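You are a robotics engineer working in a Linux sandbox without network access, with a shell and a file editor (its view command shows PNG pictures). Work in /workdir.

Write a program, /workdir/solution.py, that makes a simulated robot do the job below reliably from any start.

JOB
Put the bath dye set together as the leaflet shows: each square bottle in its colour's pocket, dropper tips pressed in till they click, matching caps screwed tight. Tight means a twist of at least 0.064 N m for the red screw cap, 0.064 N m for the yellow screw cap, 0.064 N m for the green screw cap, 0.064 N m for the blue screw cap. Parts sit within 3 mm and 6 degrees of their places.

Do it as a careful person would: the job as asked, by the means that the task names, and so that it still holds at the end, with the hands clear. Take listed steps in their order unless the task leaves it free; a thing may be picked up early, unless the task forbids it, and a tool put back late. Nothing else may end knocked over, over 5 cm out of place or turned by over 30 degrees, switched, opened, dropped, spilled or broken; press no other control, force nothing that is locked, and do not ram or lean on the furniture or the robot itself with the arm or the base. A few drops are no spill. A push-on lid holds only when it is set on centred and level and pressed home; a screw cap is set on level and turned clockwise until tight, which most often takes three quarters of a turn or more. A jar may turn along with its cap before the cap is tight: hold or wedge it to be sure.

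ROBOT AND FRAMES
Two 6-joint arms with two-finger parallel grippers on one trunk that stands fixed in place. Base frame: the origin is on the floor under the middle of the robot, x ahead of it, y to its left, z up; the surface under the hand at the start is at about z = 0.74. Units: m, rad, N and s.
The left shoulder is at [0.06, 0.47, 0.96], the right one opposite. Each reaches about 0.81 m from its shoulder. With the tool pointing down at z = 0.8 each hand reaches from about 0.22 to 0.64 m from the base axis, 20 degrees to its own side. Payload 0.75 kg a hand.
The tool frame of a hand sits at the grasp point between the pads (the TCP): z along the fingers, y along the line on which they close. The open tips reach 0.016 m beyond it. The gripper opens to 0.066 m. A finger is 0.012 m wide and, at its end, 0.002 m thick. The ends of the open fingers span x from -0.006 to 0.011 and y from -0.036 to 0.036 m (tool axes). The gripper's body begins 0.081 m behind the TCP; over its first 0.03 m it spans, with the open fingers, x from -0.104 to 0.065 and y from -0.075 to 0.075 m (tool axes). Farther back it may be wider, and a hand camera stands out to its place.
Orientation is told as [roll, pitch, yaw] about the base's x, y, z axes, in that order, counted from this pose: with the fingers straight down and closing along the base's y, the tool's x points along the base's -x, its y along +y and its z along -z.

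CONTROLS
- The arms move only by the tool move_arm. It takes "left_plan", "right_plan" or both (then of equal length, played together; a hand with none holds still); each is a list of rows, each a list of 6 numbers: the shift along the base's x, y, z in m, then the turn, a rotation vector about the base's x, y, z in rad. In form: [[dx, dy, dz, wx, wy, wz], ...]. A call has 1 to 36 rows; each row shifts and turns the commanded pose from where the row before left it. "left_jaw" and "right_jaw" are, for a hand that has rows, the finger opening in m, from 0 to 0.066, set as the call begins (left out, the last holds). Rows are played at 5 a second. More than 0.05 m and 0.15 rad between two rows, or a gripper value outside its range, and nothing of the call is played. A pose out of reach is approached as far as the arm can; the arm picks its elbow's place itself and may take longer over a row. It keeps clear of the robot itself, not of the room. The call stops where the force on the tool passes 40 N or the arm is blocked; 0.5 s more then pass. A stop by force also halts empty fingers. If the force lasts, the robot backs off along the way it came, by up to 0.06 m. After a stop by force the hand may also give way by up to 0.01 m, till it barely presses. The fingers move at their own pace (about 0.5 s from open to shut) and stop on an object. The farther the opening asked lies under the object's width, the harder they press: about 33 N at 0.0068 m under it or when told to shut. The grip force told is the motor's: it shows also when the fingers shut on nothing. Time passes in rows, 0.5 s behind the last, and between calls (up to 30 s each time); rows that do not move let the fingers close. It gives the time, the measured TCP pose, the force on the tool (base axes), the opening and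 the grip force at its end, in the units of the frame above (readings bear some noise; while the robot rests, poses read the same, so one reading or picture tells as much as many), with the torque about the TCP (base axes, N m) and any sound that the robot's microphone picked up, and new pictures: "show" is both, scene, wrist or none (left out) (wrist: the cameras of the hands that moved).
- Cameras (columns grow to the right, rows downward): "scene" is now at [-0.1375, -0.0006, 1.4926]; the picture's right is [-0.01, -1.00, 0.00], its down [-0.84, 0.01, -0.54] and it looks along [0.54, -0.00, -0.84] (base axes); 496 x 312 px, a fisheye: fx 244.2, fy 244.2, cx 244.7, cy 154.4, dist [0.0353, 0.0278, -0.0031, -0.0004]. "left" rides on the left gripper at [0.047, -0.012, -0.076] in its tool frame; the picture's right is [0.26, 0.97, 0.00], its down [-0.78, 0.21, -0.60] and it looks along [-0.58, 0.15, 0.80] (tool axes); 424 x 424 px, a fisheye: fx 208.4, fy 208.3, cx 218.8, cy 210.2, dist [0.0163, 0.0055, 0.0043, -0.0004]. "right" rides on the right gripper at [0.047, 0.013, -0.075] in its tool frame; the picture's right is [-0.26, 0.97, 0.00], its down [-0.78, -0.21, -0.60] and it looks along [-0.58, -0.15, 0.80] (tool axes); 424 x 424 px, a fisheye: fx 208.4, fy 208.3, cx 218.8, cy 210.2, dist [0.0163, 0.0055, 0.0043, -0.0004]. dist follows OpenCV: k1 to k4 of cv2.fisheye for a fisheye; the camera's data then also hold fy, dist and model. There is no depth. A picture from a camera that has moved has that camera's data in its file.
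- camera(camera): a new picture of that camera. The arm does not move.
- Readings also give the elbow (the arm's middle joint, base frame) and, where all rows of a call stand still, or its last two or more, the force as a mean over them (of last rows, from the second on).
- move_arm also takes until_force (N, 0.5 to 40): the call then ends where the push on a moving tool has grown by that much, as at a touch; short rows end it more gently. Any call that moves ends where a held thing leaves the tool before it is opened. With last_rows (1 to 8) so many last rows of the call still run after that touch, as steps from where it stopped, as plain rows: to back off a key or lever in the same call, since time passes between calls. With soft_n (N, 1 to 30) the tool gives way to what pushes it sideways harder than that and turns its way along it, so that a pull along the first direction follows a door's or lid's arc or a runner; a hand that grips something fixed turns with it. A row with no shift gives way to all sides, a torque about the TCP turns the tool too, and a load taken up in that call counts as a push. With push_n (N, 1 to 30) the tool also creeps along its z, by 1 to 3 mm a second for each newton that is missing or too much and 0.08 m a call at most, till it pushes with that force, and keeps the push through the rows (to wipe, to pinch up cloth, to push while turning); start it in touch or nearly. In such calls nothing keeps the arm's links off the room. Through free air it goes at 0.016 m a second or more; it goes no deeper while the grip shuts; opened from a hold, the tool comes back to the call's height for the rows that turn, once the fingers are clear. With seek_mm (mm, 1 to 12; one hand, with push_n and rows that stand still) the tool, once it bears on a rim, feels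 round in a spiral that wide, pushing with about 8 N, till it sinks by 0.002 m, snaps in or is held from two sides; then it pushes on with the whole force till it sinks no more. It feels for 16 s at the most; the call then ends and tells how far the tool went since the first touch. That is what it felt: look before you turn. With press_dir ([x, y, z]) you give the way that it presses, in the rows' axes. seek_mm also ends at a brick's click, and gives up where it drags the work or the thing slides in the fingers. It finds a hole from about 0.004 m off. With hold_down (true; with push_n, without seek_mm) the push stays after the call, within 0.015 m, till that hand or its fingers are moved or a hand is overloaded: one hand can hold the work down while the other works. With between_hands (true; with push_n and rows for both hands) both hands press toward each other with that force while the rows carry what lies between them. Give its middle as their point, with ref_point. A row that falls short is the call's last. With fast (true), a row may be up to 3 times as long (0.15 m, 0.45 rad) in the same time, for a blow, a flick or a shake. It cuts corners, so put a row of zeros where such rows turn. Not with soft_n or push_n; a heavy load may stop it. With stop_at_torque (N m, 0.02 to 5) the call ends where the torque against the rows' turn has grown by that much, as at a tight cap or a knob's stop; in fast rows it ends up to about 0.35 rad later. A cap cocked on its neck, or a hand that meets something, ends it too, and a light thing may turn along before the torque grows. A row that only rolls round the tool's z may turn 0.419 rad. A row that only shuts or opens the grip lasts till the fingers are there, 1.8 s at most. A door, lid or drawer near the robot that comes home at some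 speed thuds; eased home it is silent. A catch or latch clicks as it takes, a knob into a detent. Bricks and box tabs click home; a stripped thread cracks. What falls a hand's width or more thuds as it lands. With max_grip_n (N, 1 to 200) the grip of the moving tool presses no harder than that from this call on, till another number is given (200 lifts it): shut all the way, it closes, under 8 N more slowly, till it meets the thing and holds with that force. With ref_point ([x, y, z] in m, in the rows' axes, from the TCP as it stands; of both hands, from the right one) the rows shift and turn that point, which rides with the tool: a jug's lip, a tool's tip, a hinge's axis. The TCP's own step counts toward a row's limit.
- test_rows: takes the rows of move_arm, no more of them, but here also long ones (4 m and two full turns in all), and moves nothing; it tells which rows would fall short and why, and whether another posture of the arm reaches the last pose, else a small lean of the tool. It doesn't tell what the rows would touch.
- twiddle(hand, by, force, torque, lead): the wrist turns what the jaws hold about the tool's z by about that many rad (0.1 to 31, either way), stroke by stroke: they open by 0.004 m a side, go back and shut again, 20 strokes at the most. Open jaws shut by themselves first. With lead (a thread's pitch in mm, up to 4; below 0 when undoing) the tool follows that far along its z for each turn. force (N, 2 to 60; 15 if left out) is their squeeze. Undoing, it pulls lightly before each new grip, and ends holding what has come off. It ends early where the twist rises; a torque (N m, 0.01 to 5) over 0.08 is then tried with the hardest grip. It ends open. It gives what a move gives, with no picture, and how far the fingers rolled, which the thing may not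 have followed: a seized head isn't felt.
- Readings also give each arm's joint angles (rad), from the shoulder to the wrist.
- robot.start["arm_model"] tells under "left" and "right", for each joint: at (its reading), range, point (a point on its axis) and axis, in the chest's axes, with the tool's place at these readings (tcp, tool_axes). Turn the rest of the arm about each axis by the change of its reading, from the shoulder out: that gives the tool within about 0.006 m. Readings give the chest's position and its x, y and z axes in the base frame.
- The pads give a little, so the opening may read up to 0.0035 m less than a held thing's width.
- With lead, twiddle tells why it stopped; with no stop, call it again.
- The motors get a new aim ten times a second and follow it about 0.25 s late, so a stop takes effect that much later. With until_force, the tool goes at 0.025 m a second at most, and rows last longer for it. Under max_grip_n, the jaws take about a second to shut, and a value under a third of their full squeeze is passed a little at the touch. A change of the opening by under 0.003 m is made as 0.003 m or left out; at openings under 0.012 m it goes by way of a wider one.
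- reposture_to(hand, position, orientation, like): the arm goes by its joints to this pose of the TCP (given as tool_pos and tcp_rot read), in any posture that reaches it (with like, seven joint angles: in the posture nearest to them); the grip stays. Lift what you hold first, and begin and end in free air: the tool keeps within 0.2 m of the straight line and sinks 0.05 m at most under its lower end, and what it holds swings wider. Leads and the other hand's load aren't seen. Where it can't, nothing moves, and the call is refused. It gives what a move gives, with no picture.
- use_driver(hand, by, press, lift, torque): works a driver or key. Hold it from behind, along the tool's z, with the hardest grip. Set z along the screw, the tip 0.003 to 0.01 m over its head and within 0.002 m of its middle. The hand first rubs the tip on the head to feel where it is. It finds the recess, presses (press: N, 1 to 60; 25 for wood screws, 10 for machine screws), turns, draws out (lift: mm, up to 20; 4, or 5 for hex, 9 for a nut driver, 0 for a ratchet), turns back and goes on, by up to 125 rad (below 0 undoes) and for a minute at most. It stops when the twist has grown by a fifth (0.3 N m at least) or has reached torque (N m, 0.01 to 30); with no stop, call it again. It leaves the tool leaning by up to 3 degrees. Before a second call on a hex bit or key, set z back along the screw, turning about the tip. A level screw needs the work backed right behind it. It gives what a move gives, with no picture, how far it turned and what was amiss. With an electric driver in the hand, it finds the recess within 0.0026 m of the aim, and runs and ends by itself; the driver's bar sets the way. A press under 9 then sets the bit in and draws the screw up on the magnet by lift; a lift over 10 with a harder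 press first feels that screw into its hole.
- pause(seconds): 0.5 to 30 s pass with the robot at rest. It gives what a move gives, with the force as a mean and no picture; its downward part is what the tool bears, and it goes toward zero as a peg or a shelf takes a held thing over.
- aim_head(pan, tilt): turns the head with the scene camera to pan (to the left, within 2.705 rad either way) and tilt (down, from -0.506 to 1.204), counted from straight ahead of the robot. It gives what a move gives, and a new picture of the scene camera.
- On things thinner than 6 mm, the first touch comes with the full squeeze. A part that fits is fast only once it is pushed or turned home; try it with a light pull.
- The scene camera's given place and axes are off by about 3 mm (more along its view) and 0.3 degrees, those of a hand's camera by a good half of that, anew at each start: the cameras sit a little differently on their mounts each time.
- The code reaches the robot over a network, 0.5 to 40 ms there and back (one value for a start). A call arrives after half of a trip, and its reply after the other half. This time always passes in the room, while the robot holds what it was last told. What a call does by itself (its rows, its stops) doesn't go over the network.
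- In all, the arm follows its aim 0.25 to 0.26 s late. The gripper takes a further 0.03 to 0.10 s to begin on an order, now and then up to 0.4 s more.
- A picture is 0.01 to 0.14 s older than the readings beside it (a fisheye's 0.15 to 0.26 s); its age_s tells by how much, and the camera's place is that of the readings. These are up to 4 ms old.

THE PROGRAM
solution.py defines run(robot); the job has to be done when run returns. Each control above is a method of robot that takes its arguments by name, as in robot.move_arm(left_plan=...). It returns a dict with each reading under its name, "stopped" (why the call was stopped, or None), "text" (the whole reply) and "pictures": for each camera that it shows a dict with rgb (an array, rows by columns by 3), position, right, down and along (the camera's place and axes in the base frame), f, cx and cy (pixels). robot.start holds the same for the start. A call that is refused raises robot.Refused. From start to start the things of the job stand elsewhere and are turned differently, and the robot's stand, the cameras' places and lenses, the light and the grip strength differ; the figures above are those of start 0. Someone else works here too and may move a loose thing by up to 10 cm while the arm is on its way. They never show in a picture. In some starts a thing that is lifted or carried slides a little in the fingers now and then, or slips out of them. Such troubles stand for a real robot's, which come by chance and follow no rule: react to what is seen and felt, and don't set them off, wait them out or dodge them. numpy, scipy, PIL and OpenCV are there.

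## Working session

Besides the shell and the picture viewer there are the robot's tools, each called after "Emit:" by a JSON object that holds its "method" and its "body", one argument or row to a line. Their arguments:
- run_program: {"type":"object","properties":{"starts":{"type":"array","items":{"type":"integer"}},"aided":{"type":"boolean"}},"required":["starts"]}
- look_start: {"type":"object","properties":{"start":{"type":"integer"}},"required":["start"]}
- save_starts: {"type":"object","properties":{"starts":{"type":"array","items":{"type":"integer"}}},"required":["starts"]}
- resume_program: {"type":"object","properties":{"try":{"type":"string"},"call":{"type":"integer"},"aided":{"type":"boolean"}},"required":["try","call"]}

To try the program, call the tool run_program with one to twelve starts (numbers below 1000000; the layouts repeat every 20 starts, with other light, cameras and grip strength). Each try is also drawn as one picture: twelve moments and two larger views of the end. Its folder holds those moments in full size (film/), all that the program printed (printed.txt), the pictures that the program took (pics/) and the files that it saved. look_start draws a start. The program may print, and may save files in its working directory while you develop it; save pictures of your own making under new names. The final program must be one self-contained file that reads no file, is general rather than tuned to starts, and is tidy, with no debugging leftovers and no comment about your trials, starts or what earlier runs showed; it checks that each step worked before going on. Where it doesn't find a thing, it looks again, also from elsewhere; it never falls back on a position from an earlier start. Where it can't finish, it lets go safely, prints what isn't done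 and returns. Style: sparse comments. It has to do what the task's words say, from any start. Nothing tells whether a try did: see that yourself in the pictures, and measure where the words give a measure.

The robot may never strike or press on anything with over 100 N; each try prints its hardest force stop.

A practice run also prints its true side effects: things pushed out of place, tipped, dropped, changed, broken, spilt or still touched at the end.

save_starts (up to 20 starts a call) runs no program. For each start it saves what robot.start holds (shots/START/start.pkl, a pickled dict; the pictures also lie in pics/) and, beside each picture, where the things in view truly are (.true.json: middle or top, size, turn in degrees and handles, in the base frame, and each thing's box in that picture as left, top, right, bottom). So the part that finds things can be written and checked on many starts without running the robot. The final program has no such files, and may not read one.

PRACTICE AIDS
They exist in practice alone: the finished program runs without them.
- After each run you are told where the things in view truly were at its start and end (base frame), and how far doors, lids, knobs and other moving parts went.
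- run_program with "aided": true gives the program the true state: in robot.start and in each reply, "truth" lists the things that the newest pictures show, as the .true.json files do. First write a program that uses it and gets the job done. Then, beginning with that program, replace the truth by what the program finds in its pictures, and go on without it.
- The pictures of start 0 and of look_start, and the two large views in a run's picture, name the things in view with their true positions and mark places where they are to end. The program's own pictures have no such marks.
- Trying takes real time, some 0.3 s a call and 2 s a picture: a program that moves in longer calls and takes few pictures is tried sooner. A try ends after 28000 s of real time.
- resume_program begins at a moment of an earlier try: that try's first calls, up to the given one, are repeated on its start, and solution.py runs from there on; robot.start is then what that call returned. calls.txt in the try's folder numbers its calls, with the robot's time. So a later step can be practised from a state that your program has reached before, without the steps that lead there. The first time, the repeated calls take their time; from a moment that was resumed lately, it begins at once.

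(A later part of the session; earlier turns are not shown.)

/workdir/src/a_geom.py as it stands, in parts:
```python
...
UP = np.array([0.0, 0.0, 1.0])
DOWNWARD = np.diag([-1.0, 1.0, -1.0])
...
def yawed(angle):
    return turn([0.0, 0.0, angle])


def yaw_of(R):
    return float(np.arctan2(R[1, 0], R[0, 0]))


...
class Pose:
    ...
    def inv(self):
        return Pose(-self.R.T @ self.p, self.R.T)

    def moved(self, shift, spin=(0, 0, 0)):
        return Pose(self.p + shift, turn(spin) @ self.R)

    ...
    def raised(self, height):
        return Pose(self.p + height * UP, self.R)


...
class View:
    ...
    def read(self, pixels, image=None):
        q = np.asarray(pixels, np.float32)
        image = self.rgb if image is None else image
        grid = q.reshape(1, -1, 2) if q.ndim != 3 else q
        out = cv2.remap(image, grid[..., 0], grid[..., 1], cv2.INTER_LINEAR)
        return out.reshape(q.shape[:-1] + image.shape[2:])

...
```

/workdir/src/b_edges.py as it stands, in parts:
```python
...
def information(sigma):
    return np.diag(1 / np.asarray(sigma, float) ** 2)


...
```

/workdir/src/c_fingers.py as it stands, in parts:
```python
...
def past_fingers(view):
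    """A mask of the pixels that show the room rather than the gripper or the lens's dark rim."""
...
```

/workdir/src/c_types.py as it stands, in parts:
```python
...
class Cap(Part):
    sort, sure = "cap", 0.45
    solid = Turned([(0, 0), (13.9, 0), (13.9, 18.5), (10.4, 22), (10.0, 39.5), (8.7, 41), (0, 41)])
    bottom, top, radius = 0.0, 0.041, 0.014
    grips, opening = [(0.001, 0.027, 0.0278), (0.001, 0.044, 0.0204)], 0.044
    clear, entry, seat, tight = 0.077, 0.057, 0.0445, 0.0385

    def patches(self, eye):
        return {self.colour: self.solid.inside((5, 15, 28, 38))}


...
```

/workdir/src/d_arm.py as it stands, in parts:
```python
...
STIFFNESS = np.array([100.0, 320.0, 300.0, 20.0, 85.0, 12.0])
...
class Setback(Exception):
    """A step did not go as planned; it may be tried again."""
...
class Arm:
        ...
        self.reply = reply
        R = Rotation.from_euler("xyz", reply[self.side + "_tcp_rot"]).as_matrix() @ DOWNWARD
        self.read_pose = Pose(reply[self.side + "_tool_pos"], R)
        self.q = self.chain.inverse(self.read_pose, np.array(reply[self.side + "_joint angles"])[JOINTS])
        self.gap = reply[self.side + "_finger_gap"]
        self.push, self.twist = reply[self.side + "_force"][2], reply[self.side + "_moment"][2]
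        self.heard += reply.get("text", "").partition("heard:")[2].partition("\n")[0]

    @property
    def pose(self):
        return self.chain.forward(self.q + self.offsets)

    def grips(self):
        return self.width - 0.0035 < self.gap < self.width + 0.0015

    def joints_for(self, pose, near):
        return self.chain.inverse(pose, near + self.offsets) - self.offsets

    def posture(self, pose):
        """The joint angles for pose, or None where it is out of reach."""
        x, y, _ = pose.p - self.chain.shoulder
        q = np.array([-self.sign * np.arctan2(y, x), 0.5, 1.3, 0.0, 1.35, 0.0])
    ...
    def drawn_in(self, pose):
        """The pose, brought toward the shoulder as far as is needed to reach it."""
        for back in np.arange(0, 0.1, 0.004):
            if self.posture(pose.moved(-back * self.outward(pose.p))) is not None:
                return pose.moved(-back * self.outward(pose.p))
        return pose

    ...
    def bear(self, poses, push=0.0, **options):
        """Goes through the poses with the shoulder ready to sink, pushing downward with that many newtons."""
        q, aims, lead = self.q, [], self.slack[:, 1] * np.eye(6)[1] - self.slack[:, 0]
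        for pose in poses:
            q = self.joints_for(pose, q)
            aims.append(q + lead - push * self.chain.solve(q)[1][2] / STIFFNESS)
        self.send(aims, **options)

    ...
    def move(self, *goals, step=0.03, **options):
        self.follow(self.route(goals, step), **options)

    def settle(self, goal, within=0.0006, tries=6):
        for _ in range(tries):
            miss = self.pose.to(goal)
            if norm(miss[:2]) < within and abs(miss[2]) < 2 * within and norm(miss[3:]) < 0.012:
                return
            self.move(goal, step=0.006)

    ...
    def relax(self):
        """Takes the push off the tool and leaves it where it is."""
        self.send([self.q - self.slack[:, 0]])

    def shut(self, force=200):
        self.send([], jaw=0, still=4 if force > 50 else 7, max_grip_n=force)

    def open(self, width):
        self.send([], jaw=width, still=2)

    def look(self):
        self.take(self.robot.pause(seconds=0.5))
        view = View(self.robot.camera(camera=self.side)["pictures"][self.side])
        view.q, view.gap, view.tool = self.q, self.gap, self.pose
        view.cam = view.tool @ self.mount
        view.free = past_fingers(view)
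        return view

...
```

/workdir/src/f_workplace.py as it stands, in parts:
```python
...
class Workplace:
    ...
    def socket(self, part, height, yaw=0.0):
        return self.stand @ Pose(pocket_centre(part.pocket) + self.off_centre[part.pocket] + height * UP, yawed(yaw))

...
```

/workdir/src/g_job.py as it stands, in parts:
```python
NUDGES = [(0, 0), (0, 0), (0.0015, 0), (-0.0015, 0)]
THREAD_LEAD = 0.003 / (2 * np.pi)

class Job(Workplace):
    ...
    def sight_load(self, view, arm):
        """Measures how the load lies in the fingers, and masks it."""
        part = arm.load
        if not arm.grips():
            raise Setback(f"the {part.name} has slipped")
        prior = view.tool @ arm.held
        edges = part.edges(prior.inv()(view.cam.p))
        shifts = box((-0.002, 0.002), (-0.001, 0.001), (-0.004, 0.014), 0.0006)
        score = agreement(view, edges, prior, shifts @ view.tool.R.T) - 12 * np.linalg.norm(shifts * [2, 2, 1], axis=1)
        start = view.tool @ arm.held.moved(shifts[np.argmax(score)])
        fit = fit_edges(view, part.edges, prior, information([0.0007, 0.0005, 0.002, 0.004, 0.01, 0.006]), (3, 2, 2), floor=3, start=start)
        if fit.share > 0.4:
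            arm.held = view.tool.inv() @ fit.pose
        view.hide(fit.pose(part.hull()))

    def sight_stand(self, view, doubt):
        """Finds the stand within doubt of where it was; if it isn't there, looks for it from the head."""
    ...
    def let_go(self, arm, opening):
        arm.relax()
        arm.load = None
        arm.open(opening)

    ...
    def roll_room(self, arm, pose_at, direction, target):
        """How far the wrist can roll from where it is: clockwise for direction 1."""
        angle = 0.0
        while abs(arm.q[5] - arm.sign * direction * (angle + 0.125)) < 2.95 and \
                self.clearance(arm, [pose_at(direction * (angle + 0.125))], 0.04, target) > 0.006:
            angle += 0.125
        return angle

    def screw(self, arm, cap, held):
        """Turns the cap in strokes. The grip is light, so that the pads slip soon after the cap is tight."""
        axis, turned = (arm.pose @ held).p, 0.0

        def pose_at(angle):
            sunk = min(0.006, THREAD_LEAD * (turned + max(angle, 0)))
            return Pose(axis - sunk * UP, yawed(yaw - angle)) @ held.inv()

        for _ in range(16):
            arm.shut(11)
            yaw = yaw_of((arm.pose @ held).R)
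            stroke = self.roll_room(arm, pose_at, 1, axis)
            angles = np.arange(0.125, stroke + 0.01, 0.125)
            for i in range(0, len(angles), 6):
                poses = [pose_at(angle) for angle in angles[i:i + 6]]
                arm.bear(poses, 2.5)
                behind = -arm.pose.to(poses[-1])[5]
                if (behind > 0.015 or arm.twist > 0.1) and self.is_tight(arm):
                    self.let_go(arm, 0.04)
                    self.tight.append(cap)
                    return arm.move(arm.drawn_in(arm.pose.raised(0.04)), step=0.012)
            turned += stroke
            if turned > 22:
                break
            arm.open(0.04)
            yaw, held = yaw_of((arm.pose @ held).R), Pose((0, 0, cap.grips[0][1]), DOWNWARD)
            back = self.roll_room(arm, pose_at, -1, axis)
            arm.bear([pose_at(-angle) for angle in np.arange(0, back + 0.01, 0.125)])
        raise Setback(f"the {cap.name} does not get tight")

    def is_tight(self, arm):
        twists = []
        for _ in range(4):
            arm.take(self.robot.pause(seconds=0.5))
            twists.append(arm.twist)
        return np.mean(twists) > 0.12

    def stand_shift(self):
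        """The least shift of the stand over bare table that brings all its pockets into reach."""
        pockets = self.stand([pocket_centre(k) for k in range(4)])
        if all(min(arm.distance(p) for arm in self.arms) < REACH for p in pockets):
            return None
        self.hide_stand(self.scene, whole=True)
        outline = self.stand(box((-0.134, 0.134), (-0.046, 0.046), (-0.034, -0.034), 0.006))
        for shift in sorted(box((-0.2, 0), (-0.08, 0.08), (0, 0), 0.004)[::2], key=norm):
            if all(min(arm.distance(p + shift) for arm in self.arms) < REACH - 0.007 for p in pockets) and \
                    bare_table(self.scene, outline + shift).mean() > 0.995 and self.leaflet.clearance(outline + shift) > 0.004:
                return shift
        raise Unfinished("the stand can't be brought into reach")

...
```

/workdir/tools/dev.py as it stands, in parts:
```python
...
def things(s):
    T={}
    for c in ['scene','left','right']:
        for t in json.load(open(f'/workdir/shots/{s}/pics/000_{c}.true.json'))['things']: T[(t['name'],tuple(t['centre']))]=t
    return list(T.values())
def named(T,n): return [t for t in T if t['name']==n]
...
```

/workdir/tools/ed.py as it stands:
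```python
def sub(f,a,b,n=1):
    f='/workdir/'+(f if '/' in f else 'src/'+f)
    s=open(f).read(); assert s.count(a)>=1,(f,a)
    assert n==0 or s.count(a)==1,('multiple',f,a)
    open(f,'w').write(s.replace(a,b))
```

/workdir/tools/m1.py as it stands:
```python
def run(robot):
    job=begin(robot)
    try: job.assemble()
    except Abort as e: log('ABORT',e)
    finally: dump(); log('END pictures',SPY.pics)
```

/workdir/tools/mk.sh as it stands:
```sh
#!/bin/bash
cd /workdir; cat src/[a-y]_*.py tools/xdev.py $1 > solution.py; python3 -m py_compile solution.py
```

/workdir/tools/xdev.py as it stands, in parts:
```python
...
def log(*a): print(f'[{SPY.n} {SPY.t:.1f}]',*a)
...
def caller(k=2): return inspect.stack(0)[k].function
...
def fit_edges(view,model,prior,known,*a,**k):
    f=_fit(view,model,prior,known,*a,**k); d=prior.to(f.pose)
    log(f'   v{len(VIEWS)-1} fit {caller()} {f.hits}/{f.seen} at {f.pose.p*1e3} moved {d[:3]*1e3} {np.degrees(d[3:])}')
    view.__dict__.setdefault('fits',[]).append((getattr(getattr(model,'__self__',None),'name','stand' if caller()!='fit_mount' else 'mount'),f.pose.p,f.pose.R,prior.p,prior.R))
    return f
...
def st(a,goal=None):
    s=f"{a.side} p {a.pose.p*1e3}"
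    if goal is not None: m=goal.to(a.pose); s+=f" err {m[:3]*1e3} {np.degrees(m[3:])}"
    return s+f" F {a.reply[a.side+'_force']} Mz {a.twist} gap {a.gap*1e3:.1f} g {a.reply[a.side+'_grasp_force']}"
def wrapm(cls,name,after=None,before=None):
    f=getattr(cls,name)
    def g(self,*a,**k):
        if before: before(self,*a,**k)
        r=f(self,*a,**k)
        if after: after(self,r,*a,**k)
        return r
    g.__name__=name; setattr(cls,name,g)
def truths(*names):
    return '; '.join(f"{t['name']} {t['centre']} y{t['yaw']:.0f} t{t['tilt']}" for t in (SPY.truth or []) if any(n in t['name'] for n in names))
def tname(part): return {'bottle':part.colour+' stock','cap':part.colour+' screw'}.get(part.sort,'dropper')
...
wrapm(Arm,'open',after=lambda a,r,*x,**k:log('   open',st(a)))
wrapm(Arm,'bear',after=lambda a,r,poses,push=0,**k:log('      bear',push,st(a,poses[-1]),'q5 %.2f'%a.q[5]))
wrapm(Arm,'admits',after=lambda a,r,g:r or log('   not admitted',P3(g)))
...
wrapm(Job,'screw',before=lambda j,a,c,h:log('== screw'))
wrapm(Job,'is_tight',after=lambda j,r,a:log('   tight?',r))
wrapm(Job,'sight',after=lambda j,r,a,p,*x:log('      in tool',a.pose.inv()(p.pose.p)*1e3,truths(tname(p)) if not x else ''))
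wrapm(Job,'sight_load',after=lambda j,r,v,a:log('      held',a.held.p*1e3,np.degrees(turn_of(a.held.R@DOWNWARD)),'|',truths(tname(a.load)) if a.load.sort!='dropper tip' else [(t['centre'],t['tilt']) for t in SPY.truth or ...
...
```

View /workdir/view/f.png

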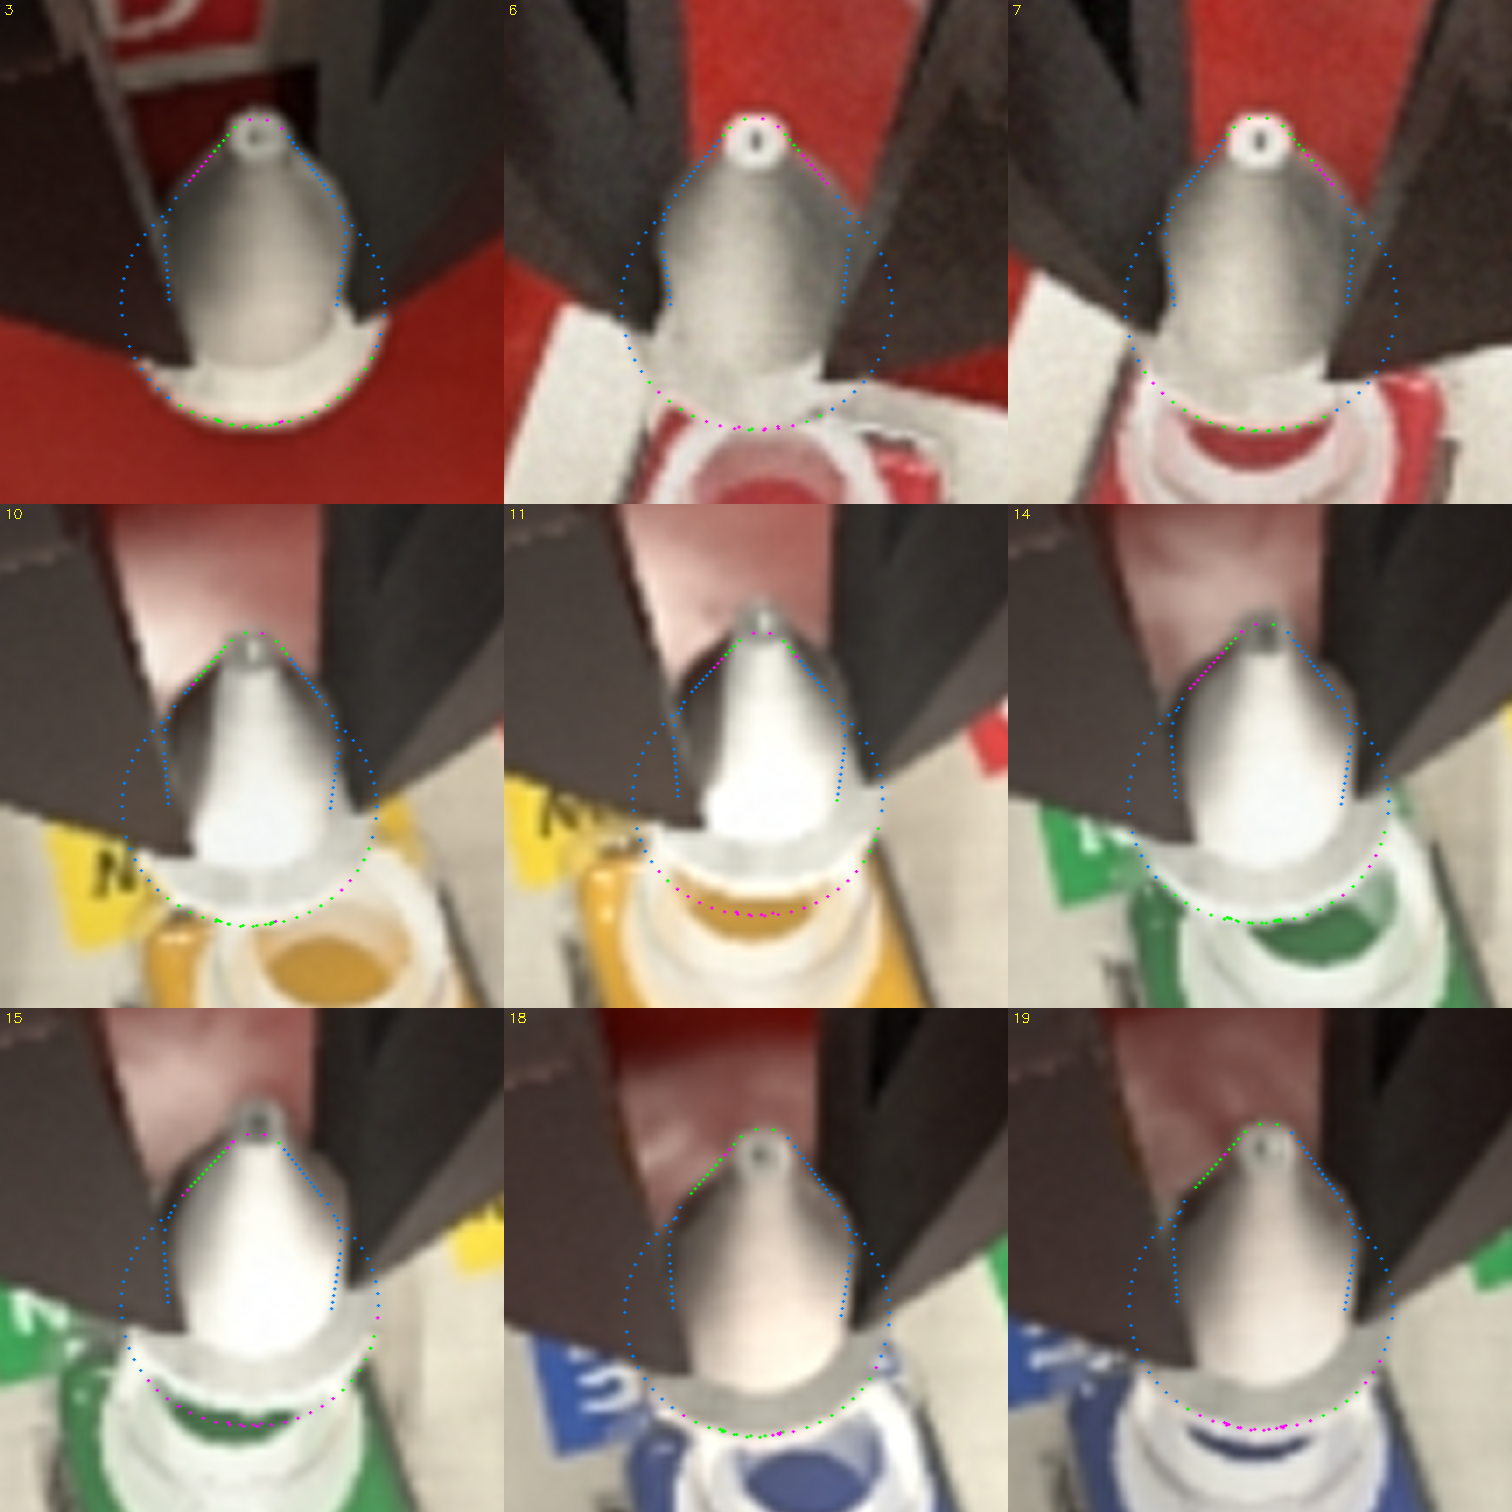

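```bash
cd /workdir && cat > /tmp/p3.py <<'EOF'
exec(open('tools/ed.py').read())
sub('d_arm.py','''        """Goes through the poses with the shoulder ready to sink, pushing downward with that many newtons."""
        q, aims, lead = self.q, [], self.slack[:, 1] * np.eye(6)[1] - self.slack[:, 0]
''','''        """Goes through the poses in touch with something: yielding to it, or pushing down with that many newtons."""
        q, aims, lead = self.q, [], np.sign(push) * self.slack[:, 1] * np.eye(6)[1] - self.slack[:, 0]
''')
sub('d_arm.py','''    def grips(self):''','''    @property
    def strain(self):
        """The clockwise twist that the wrist exerts, from its reading and from how far it trails its aim."""
        return (self.twist + STIFFNESS[5] * self.sign * (self.q[5] - self.aim_q[5])) / 2

    def grips(self):''')
s=open('src/g_job.py').read()
a=s.index('    def screw(self'); b=s.index('    def stand_shift(self)')
s=s[:a]+'''    def screw(self, arm, cap, held):
        """Turns the cap in strokes, with a grip so light that the pads slip soon after it is tight."""
        top, resisted = self.socket(cap, cap.seat).p, 0

        def pose_at(angle):
            sunk = (cap.seat - cap.tight) * min(1.0, (cap.turned + max(angle, 0)) / THREAD)
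            return Pose(top - sunk * UP, yawed(yaw - angle)) @ held.inv()

        while cap.turned < 1.5 * THREAD:
            arm.shut(13)
            if not arm.grips():
                raise Setback(f"the fingers missed the {cap.name}")
            yaw, gap, angle = yaw_of((arm.pose @ held).R), arm.gap, 0.0
            room = self.roll_room(arm, pose_at, 1, top)
            while angle < room:
                count = 2 if resisted or cap.turned + angle > THREAD - 1.4 else 6
                angles = [a for a in angle + ROLL_STEP * np.arange(1, count + 1) if a <= room]
                arm.bear([pose_at(a) for a in angles], 1.0 if cap.turned + angle < 1.4 else 0.0)
                angle = angles[-1]
                if arm.strain > 0.11 or arm.gap < gap - 0.0015:
                    resisted += 1
                    break
                resisted = resisted if angle < 0.5 else 0
            cap.turned += angle
            self.let_go(arm, 0.04)
            if resisted == 2:
                return
            yaw, held = yaw_of((arm.pose @ held).R), cap.regrip
            back = min(self.roll_room(arm, pose_at, -1, top), max(0.75, THREAD + 1.5 - cap.turned))
            arm.bear([pose_at(-a) for a in np.arange(0, back + 0.01, ROLL_STEP)])
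            arm.settle(pose_at(-back), 0.001, 3)
            arm.relax()
        raise Setback(f"the {cap.name} does not get tight")

    def tighten(self, arm, cap, held):
        arm.width = cap.grips[0][2]
        self.screw(arm, cap, held)
        arm.move(arm.drawn_in(arm.pose.raised(0.05)), step=0.012)
        view = arm.look()
        self.sight_stand(view, 0.004)
        view.free = past_fingers(view)
        home = self.socket(cap, cap.tight)
        fit = fit_edges(view, cap.edges, home, information([5e-4, 5e-4, 0.004, 0.01, 0.01, 0.01]), (4, 3, 2, 2), floor=3)
        self.tight.append(cap)

'''+s[b:]
open('src/g_job.py','w').write(s)
sub('g_job.py','THREAD_LEAD = 0.003 / (2 * np.pi)','THREAD, ROLL_STEP = 4 * np.pi, 0.125')
sub('g_job.py','(angle + 0.125))','(angle + ROLL_STEP))',0)
sub('g_job.py','angle += 0.125','angle += ROLL_STEP')
sub('g_job.py','''                    arm.load = None
                    return self.screw(arm, part, arm.held)''','''                    arm.load, part.turned = None, 0.0
                    return self.tighten(arm, part, arm.held)''')
sub('c_types.py','''    clear, entry, seat, tight = 0.077, 0.057, 0.0445, 0.0385
''','''    clear, entry, seat, tight = 0.077, 0.057, 0.0445, 0.0385
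    regrip, turned = Pose((0.001, 0, 0.025), DOWNWARD), 0.0
''')
sub('g_job.py','''        start = view.tool @ arm.held.moved(shifts[np.argmax(score)])
        fit = fit_edges(view, part.edges, prior, information([0.0007, 0.0005, 0.002, 0.004, 0.01, 0.006]), (3, 2, 2), floor=3, start=start)
        if fit.share > 0.4:
''','''        slid = view.tool @ arm.held.moved(shifts[np.argmax(score)])
        known = information([0.0007, 0.0005, 0.002, 0.004, 0.01, 0.006])
        fit = max((fit_edges(view, part.edges, prior, known, (2, 2, 1.5), floor=3, start=start) for start in (prior, slid)),
                  key=lambda fit: fit.hits)
        if fit.share > 0.55:
''')
sub('tools/xdev.py',"wrapm(Job,'is_tight',after=lambda j,r,a:log('   tight?',r))\n","wrapm(Job,'screw',after=lambda j,r,a,c,h:log('   screwed',c.turned))\nwrapm(Job,'tighten',after=lambda j,r,a,c,h:log('   tightened',truths(tname(c))))\n")
sub('tools/xdev.py',"'q5 %.2f'%a.q[5]","'q5 %.2f lag %.1f strain %.3f'%(a.q[5],a.sign*1e3*(a.q[5]-a.aim_q[5]),a.strain)")
sub('tools/xdev.py',"getattr(getattr(model,'__self__',None),'name','stand' if caller()!='fit_mount' else 'mount')","getattr(getattr(model,'__self__',None),'name','stand' if caller()!='fit_mount' else 'mount')")
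EOF
python3 /tmp/p3.py; grep -n "ROLL_STEP" src/g_job.py | head -20; tools/mk.sh tools/m1.py; cat tools/lay.py | head -30; python3 - <<'EOF'
exec(open('/workdir/tools/dev.py').read())
for s in range(20):
    T=things(s); st=named(T,'dye stand')[0]; b=[t for t in T if 'stock' in t['name']]; c=[t for t in T if 'screw' in t['name']]
    print(s,st['centre'][:2],st['yaw'],'bottles',np.mean([t['centre'][:2] for t in b],0).round(3) if b else None,len(b),'caps',np.mean([t['centre'][:2] for t in c],0).round(3) if c else None,len(c))
EOF
```

```text
4:THREAD, ROLL_STEP = 4 * np.pi, 0.125
248:        while abs(arm.q[5] - arm.sign * direction * (angle + ROLL_STEP)) < 2.95 and \
249:                self.clearance(arm, [pose_at(direction * (angle + ROLL_STEP))], 0.04, target) > 0.006:
250:            angle += ROLL_STEP
269:                angles = [a for a in angle + ROLL_STEP * np.arange(1, count + 1) if a <= room]
282:            arm.bear([pose_at(-a) for a in np.arange(0, back + 0.01, ROLL_STEP)])
import json,glob,pickle
for s in range(20):
    T={}
    for c in ['scene','left','right']:
        for t in json.load(open(f'shots/{s}/pics/000_{c}.true.json'))['things']:
            T[(t['name'],tuple(t['centre']))]=t
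    st=pickle.load(open(f'shots/{s}/start.pkl','rb'))
    print('---',s,st['head pan, tilt'],st['left_tool_pos'],st['right_tool_pos'])
    print('; '.join(f"{k[0].replace(' stock bottle','B').replace(' screw cap','C').replace('dropper ','')} {k[1][0]:.3f},{k[1][1]:.3f}"+(f",{t['yaw']:.0f}" if 'cap' not in k[0][-3:] and 'tip' not in k[0] else '') for k,t in sorted(T.items())))
0 [0.378, 0.127] -88.0 bottles [0.28 0.47] 4 caps [ 0.25 -0.15] 4
1 [0.435, 0.13] -90.0 bottles [0.33 0.39] 4 caps [ 0.35 -0.19] 4
2 [0.337, -0.031] -89.0 bottles [0.25 0.29] 4 caps [ 0.3  -0.33] 4
3 [0.397, 0.025] -87.0 bottles [0.3  0.33] 4 caps [ 0.35 -0.29] 4
4 [0.371, 0.123] -94.0 bottles [0.27 0.46] 4 caps [ 0.29 -0.19] 4
5 [0.467, 0.019] -93.0 bottles [0.38 0.33] 4 caps [ 0.36 -0.28] 4
6 [0.44, 0.071] -92.0 bottles [0.36 0.38] 4 caps [ 0.39 -0.24] 4
7 [0.331, -0.03] -94.0 bottles [0.22 0.29] 4 caps [ 0.27 -0.36] 4
8 [0.329, 0.126] -88.0 bottles [0.23 0.43] 4 caps [ 0.23 -0.18] 4
9 [0.334, 0.168] 91.0 bottles [0.29 0.5 ] 4 caps [ 0.28 -0.15] 4
10 [0.322, 0.069] -89.0 bottles [0.22 0.42] 4 caps [ 0.24 -0.22] 4
11 [0.332, 0.166] -89.0 bottles [0.24 0.52] 4 caps [ 0.26 -0.15] 4
12 [0.477, 0.076] -89.0 bottles [0.37 0.38] 4 caps [ 0.36 -0.21] 4
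13 [0.512, 0.023] -90.0 bottles [0.44 0.36] 4 caps [ 0.45 -0.27] 4
14 [0.435, 0.13] -90.0 bottles [0.31 0.43] 4 caps [ 0.32 -0.2 ] 4
15 [0.435, 0.03] -90.0 bottles [0.32 0.35] 4 caps [ 0.36 -0.28] 4
16 [0.467, 0.021] -96.0 bottles [0.36 0.31] 4 caps [ 0.4  -0.27] 4
17 [0.48, 0.026] -96.0 bottles [0.39 0.35] 4 caps [ 0.36 -0.3 ] 4
18 [0.385, 0.13] -90.0 bottles [0.29 0.44] 4 caps [ 0.29 -0.15] 4
19 [0.477, 0.078] -92.0 bottles [0.38 0.37] 4 caps [ 0.4  -0.24] 4
```

```bash
cd /workdir && for d in runs/018_*; do echo $d; ls -l --time-style=full-iso $d/pics | awk 'NR==2{print $7} END{print $7}'; ls -l --time-style=full-iso $d | awk '{print $7,$9}' | tr '\n' ' '; echo; tail -1 $d/calls.txt | cut -c1-100; done
```

```text
runs/018_start10
00:00:00.000000000
00:00:00.000000000
  00:00:00.000000000 calls.txt 08:38:19.774677023 film 00:00:00.000000000 film.png 08:38:05.547122401 pics 08:38:08.838677023 printed.txt 08:35:40.690040341 solution.py 08:38:08.858677023 views.pkl 
162 73.5 s camera
runs/018_start13
00:00:00.000000000
00:00:00.000000000
  00:00:00.000000000 calls.txt 08:37:51.798677023 film 00:00:00.000000000 film.png 08:37:36.857903199 pics 08:37:40.330677023 printed.txt 08:35:39.536783089 solution.py 08:37:40.350677023 views.pkl 
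41 69.2 s camera
runs/018_start9
00:00:00.000000000
00:00:00.000000000
  00:00:00.000000000 calls.txt 08:37:47.406677023 film 00:00:00.000000000 film.png 08:37:31.837983023 pics 08:37:35.082677023 printed.txt 08:35:39.759783296 solution.py 08:37:35.098677023 views.pkl 
39 69.7 s camera
```

Emit:
{"method": "run_program", "body": {
  "starts": [13,0],
  "aided": true
}}

```text
start 13: the program crashed; ended at 170 s after 83 calls; force stops 0; side effects: none; picture: runs/025_start13/film.png
truly, at the start (base frame, m): dye stand middle [0.512, 0.023, 0.757], turned -90.0 degrees; red stock bottle middle [0.445, 0.326, 0.782], turned -83.0 degrees; yellow stock bottle middle [0.436, 0.458, 0.782], turned -91.0 degrees; green stock bottle middle [0.45, 0.26, 0.782], turned -82.0 degrees; blue stock bottle middle [0.441, 0.392, 0.782], turned -88.0 degrees; dropper tip middle [0.518, -0.191, 0.764], turned -93.0 degrees; red screw cap middle [0.453, -0.242, 0.764], turned -93.0 degrees; dropper tip middle [0.516, -0.247, 0.764], turned -93.0 degrees; yellow screw cap middle [0.447, -0.362, 0.764], turned -93.0 degrees; dropper tip middle [0.513, -0.303, 0.764], turned -93.0 degrees; green screw cap middle [0.456, -0.182, 0.764], turned -93.0 degrees; dropper tip middle [0.51, -0.359, 0.764], turned -93.0 degrees; blue screw cap middle [0.45, -0.302, 0.764], turned -93.0 degrees; cap tray middle [0.479, -0.273, 0.748], turned -93.0 degrees; bottle tray middle [0.443, 0.359, 0.745], turned -86.0 degrees; measuring jug middle [0.665, -0.175, 0.812], turned -90.0 degrees
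truly, at the end (base frame, m): dye stand middle [0.512, 0.023, 0.757], turned -90.0 degrees; red stock bottle middle [0.445, 0.326, 0.782], turned -83.0 degrees; yellow stock bottle middle [0.436, 0.458, 0.782], turned -91.0 degrees; green stock bottle middle [0.45, 0.26, 0.782], turned -82.0 degrees; blue stock bottle middle [0.441, 0.392, 0.782], turned -88.0 degrees; dropper tip middle [0.518, -0.191, 0.764], turned -93.0 degrees; red screw cap middle [0.453, -0.242, 0.764], turned -93.0 degrees; dropper tip middle [0.516, -0.247, 0.764], turned -93.0 degrees; yellow screw cap middle [0.447, -0.362, 0.764], turned -93.0 degrees; dropper tip middle [0.513, -0.303, 0.764], turned -93.0 degrees; green screw cap middle [0.456, -0.182, 0.764], turned -93.0 degrees; dropper tip middle [0.51, -0.359, 0.764], turned -93.0 degrees; blue screw cap middle [0.45, -0.302, 0.764], turned -93.0 degrees; bottle tray middle [0.443, 0.359, 0.745], turned -86.0 degrees; cap tray middle [0.479, -0.273, 0.748], turned -93.0 degrees; dye set leaflet middle [0.615, 0.38, 0.873], turned -90.0 degrees
 0.24] [-0.32  3.47 -0.21]
[67 135.3] right offsets [-1.09  0.08 -0.85  4.12  0.88  0.69] stand [509.13  24.04 773.77] yaw -90.4 misfit 7.3
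[69 140.8]    match 0.75 [517.  29. 774.] yaw -90.0
[69 140.8]    v23 fit find_stand 491/534 at [517.52  28.25 774.26] moved [ 0.52 -0.75  0.26] [0.05 0.08 0.06]
[72 150.8]    v24 fit fit_mount 105/112 at [ 0.04  0.03 -0.03] moved [ 0.04  0.03 -0.03] [-0.    0.    0.02]
[72 150.8]    match 0.7 [508.52  25.24 774.  ] yaw -89.9
[72 150.8]    v24 fit calibrate 407/480 at [507.48  23.45 775.69] moved [-1.04 -1.79  1.69] [-0.32  1.88 -0.39]
[72 150.8] right offsets [-0.67  0.03 -0.09  2.91 -1.45  0.79] stand [515.57  28.36 774.  ] yaw -90.0 misfit 0.8
[75 154.3]    v25 fit fit_mount 112/112 at [-0.03  0.02  0.04] moved [-0.03  0.02  0.04] [-0.   -0.    0.01]
[75 154.3]    v25 fit calibrate 305/424 at [514.94  28.54 772.43] moved [-0.63  0.18 -1.57] [-0.1  -0.1  -0.08]
[75 154.3] right offsets [-0.85 -0.01 -0.19  3.24 -1.22  0.43] stand [514.98  27.71 774.07] yaw -89.9 misfit 1.6
[78 159.6]    v26 fit fit_mount 112/112 at [-0.   -0.03 -0.13] moved [-0.   -0.03 -0.13] [ 0.01  0.01 -0.03]
[78 159.6]    v26 fit calibrate 402/492 at [515.27  27.84 774.08] moved [0.29 0.13 0.01] [0.14 0.25 0.06]
[78 159.6] right offsets [-0.78 -0.06 -0.11  3.09 -1.28  0.57] stand [515.15  27.96 774.05] yaw -90.0 misfit 1.6
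[81 164.3]    v27 fit fit_mount 112/112 at [ 0.02 -0.02 -0.08] moved [ 0.02 -0.02 -0.08] [ 0.    0.01 -0.01]
[81 164.3]    v27 fit calibrate 379/534 at [515.68  28.06 772.39] moved [ 0.53  0.1  -1.67] [ 0.42 -3.01  0.13]
[81 164.3] right offsets [-0.78 -0.33  0.26  3.34 -0.8   1.18] stand [511.85  26.64 773.7 ] yaw -90.5 misfit 6.8
[83 169.8]    match 0.75 [517.  29. 774.] yaw -90.0
[83 169.8]    v28 fit find_stand 486/534 at [517.51  28.23 774.25] moved [ 0.51 -0.77  0.25] [0.07 0.06 0.1 ]
[83 169.8] END pictures 30
Traceback (most recent call last):
  File "solution.py", line 1572, in run
    try: job.assemble()
         ~~~~~~~~~~~~^^
  File "solution.py", line 1411, in assemble
    self.prepare()
    ~~~~~~~~~~~~^^
  File "solution.py", line 1408, in prepare
    raise Unfinished(f"the {arm.side} arm could not be matched with its camera")
<run_path>.Unfinished: the right arm could not be matched with its camera

start 0: the program ran to its end; ended at 1161 s after 852 calls; force stops 0; side effects: none; picture: runs/025_start0/film.png
truly, at the start (base frame, m): dye stand middle [0.378, 0.127, 0.757], turned -88.0 degrees; red stock bottle middle [0.288, 0.435, 0.782], turned -79.0 degrees; yellow stock bottle middle [0.269, 0.565, 0.782], turned -87.0 degrees; green stock bottle middle [0.297, 0.369, 0.782], turned -78.0 degrees; blue stock bottle middle [0.278, 0.5, 0.782], turned -84.0 degrees; dropper tip middle [0.311, -0.068, 0.764], turned -88.0 degrees; red screw cap middle [0.25, -0.124, 0.764], turned -88.0 degrees; dropper tip middle [0.313, -0.124, 0.764], turned -88.0 degrees; yellow screw cap middle [0.255, -0.244, 0.764], turned -88.0 degrees; dropper tip middle [0.315, -0.18, 0.764], turned -88.0 degrees; green screw cap middle [0.247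, -0.064, 0.764], turned -88.0 degrees; dropper tip middle [0.318, -0.236, 0.764], turned -88.0 degrees; blue screw cap middle [0.252, -0.184, 0.764], turned -88.0 degrees; cap tray middle [0.279, -0.153, 0.748], turned -88.0 degrees; measuring jug middle [0.515, -0.075, 0.812], turned -90.0 degrees; spare cup middle [0.515, 0.09, 0.763], turned -90.0 degrees
truly, at the end (base frame, m): dye stand middle [0.379, 0.127, 0.757], turned -88.0 degrees; red stock bottle middle [0.384, 0.22, 0.788], turned -1.0 degrees; yellow stock bottle middle [0.386, 0.158, 0.788], turned -91.0 degrees; green stock bottle middle [0.388, 0.096, 0.788], turned -1.0 degrees; blue stock bottle middle [0.39, 0.035, 0.788], turned -1.0 degrees; red screw cap middle [0.384, 0.22, 0.833], turned -72.0 degrees; yellow screw cap middle [0.386, 0.158, 0.833], turned 133.0 degrees; green screw cap middle [0.388, 0.096, 0.833], turned -81.0 degrees; blue screw cap middle [0.39, 0.035, 0.833], turned 94.0 degrees; bottle tray middle [0.283, 0.467, 0.745], turned -82.0 degrees; dye set leaflet middle [0.465, 0.48, 0.873], turned -90.0 degrees; cap tray middle [0.28, -0.15, 0.748], turned -87.0 degrees; drying tray middle [0.532, -0.325, 0.747], turned -90.0 degrees; bath bomb middle [0.56, -0.405, 0.768], turned -90.0 degrees; bath bomb middle [0.575, -0.33, 0.768], turned -90.0 degrees; spare cup middle [0.53, 0.19, 0.763], turned -90.0 degrees
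truly, parts that move: mould lid turns from 0 (shut) to 172 (open) degrees: -0 at the start, -0 to -0 on the way, -0 at the end
7 -0.09 -0.56] F [-0.7, 0.6, -0.5] Mz 0.0 gap 39.7 g 0.1 q5 1.61 lag -9.4 strain -0.056
[829 1129.0]    settled left p [390.96  34.92 838.96] err [ 0.43 -0.54 -1.11] [-0.2  -0.13  0.22] F [5.9, -8.5, -1.4] Mz -0.06 gap 39.7 g 0.0
[831 1132.3]    shut left p [391.25  35.22 838.46] F [2.2, -2.6, 0.3] Mz -0.01 gap 26.7 g 12.1
[832 1134.1]       bear 0.0 left p [391.26  34.93 842.27] err [0.38 0.12 2.56] [ 0.07 -0.25  0.41] F [-4.7, 5.9, -2.3] Mz 0.03 gap 26.7 g 12.4 q5 0.95 lag 8.8 strain 0.068
[833 1135.8]       bear 0.0 left p [391.57  33.84 842.16] err [ 0.87 -0.27  2.81] [-0.34 -0.3   0.52] F [-2.7, 2.9, -1.0] Mz 0.02 gap 26.7 g 12.1 q5 0.20 lag 8.1 strain 0.059
[834 1137.6]       bear 0.0 left p [390.97  32.13 841.66] err [ 0.89 -1.58  2.67] [-0.56 -0.5   0.35] F [-3.3, 2.9, -1.7] Mz 0.0 gap 26.7 g 12.6 q5 -0.55 lag 6.8 strain 0.041
[835 1138.6]       bear 0.0 left p [390.57  31.93 841.56] err [ 0.74 -1.77  2.69] [-0.57 -0.41  0.18] F [1.5, -2.4, 0.5] Mz 0.03 gap 26.7 g 11.9 q5 -0.80 lag 3.4 strain 0.035
[836 1139.5]       bear 0.0 left p [390.37  32.13 841.26] err [ 0.78 -1.61  2.51] [-0.62 -0.37  0.52] F [-0.1, -1.6, -0.4] Mz 0.02 gap 26.7 g 12.6 q5 -1.05 lag 8.5 strain 0.061
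[837 1140.5]       bear 0.0 left p [390.17  32.22 841.16] err [ 0.81 -1.62  2.53] [-0.56 -0.33  0.92] F [-2.7, 3.2, -0.2] Mz 0.1 gap 26.7 g 12.5 q5 -1.29 lag 15.5 strain 0.143
[839 1142.4]    open left p [390.17  31.22 840.46] F [-0.4, 2.2, -1.6] Mz 0.0 gap 39.7 g 0.2
[840 1145.7]       bear 0 left p [390.07  32.63 841.66] err [-0.64 -1.49  3.03] [-0.45 -0.35 -0.4 ] F [-1.0, 1.8, -0.7] Mz 0.04 gap 39.7 g 0.0 q5 0.21 lag -4.8 strain -0.009
[843 1148.1]    settled left p [390.37  33.83 839.26] err [-0.37 -0.35  0.63] [-0.06 -0.06  0.33] F [-0.7, 1.8, -2.9] Mz -0.01 gap 39.7 g 0.1
[845 1151.6]    shut left p [391.27  33.43 839.76] F [2.8, -2.8, 0.1] Mz 0.01 gap 26.7 g 12.6
[846 1152.6]       bear 0.0 left p [391.07  33.13 839.66] err [ 0.47 -0.85  1.06] [-0.42 -0.07  0.46] F [0.1, -1.5, -0.9] Mz 0.14 gap 26.7 g 12.3 q5 0.04 lag 10.6 strain 0.134
[848 1154.5]    open left p [391.27  32.94 839.95] F [-2.2, 1.8, -0.5] Mz 0.01 gap 39.7 g 0.0
[848 1154.5]    screwed 12.75
[851 1157.3]    v86 fit sight_stand 224/229 at [380.46 127.43 775.38] moved [0.3  0.45 0.49] [ 0.05  0.04 -0.08]
[851 1157.3]    v86 fit tighten 88/155 at [390.14  35.   815.93] moved [ 0.05 -0.08  1.93] [ 0.09  0.01 -0.  ]
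[851 1157.3]    tightened blue screw cap [0.39, 0.035, 0.833] y94 t0
[852 1161.3] END pictures 88
```

```bash
cd /workdir && ls && ls src tools && wc -l src/*.py && ls runs | tail -8
```

```text
__pycache__
pics
runs
shots
solution.py
src
start0
tools
view
src:
a_geom.py
b_edges.py
c_fingers.py
c_round.py
c_stand.py
c_types.py
d_arm.py
e_room.py
f_workplace.py
g_job.py

tools:
a1.py
a2.py
a3.py
a4.py
a5.py
a6.py
base.py
dev.py
e1.py
e10.py
e11.py
e2.py
e3.py
e4.py
e5.py
e6.py
e7.py
e8.py
e9.py
ed.py
k1.py
k10.py
k11.py
k12.py
k13.py
k14.py
k15.py
k2.py
k3.py
k4.py
k5.py
k6.py
k7.py
k8.py
k9.py
kin.py
lay.py
m1.py
m2.py
mk.sh
mkr.sh
mont.py
reach.py
sv.py
t1.py
t2.py
t3.py
t4.py
t5.py
t6.py
t7.py
t8.py
t9.py
vis.py
xdev.py
xlib.py
  157 src/a_geom.py
  130 src/b_edges.py
   37 src/c_fingers.py
   49 src/c_round.py
   68 src/c_stand.py
  105 src/c_types.py
  294 src/d_arm.py
   54 src/e_room.py
  136 src/f_workplace.py
  394 src/g_job.py
 1424 total
019_start7
020_start7
021_start7
022_start7
023_start7
024_start7
025_start0
025_start13
```

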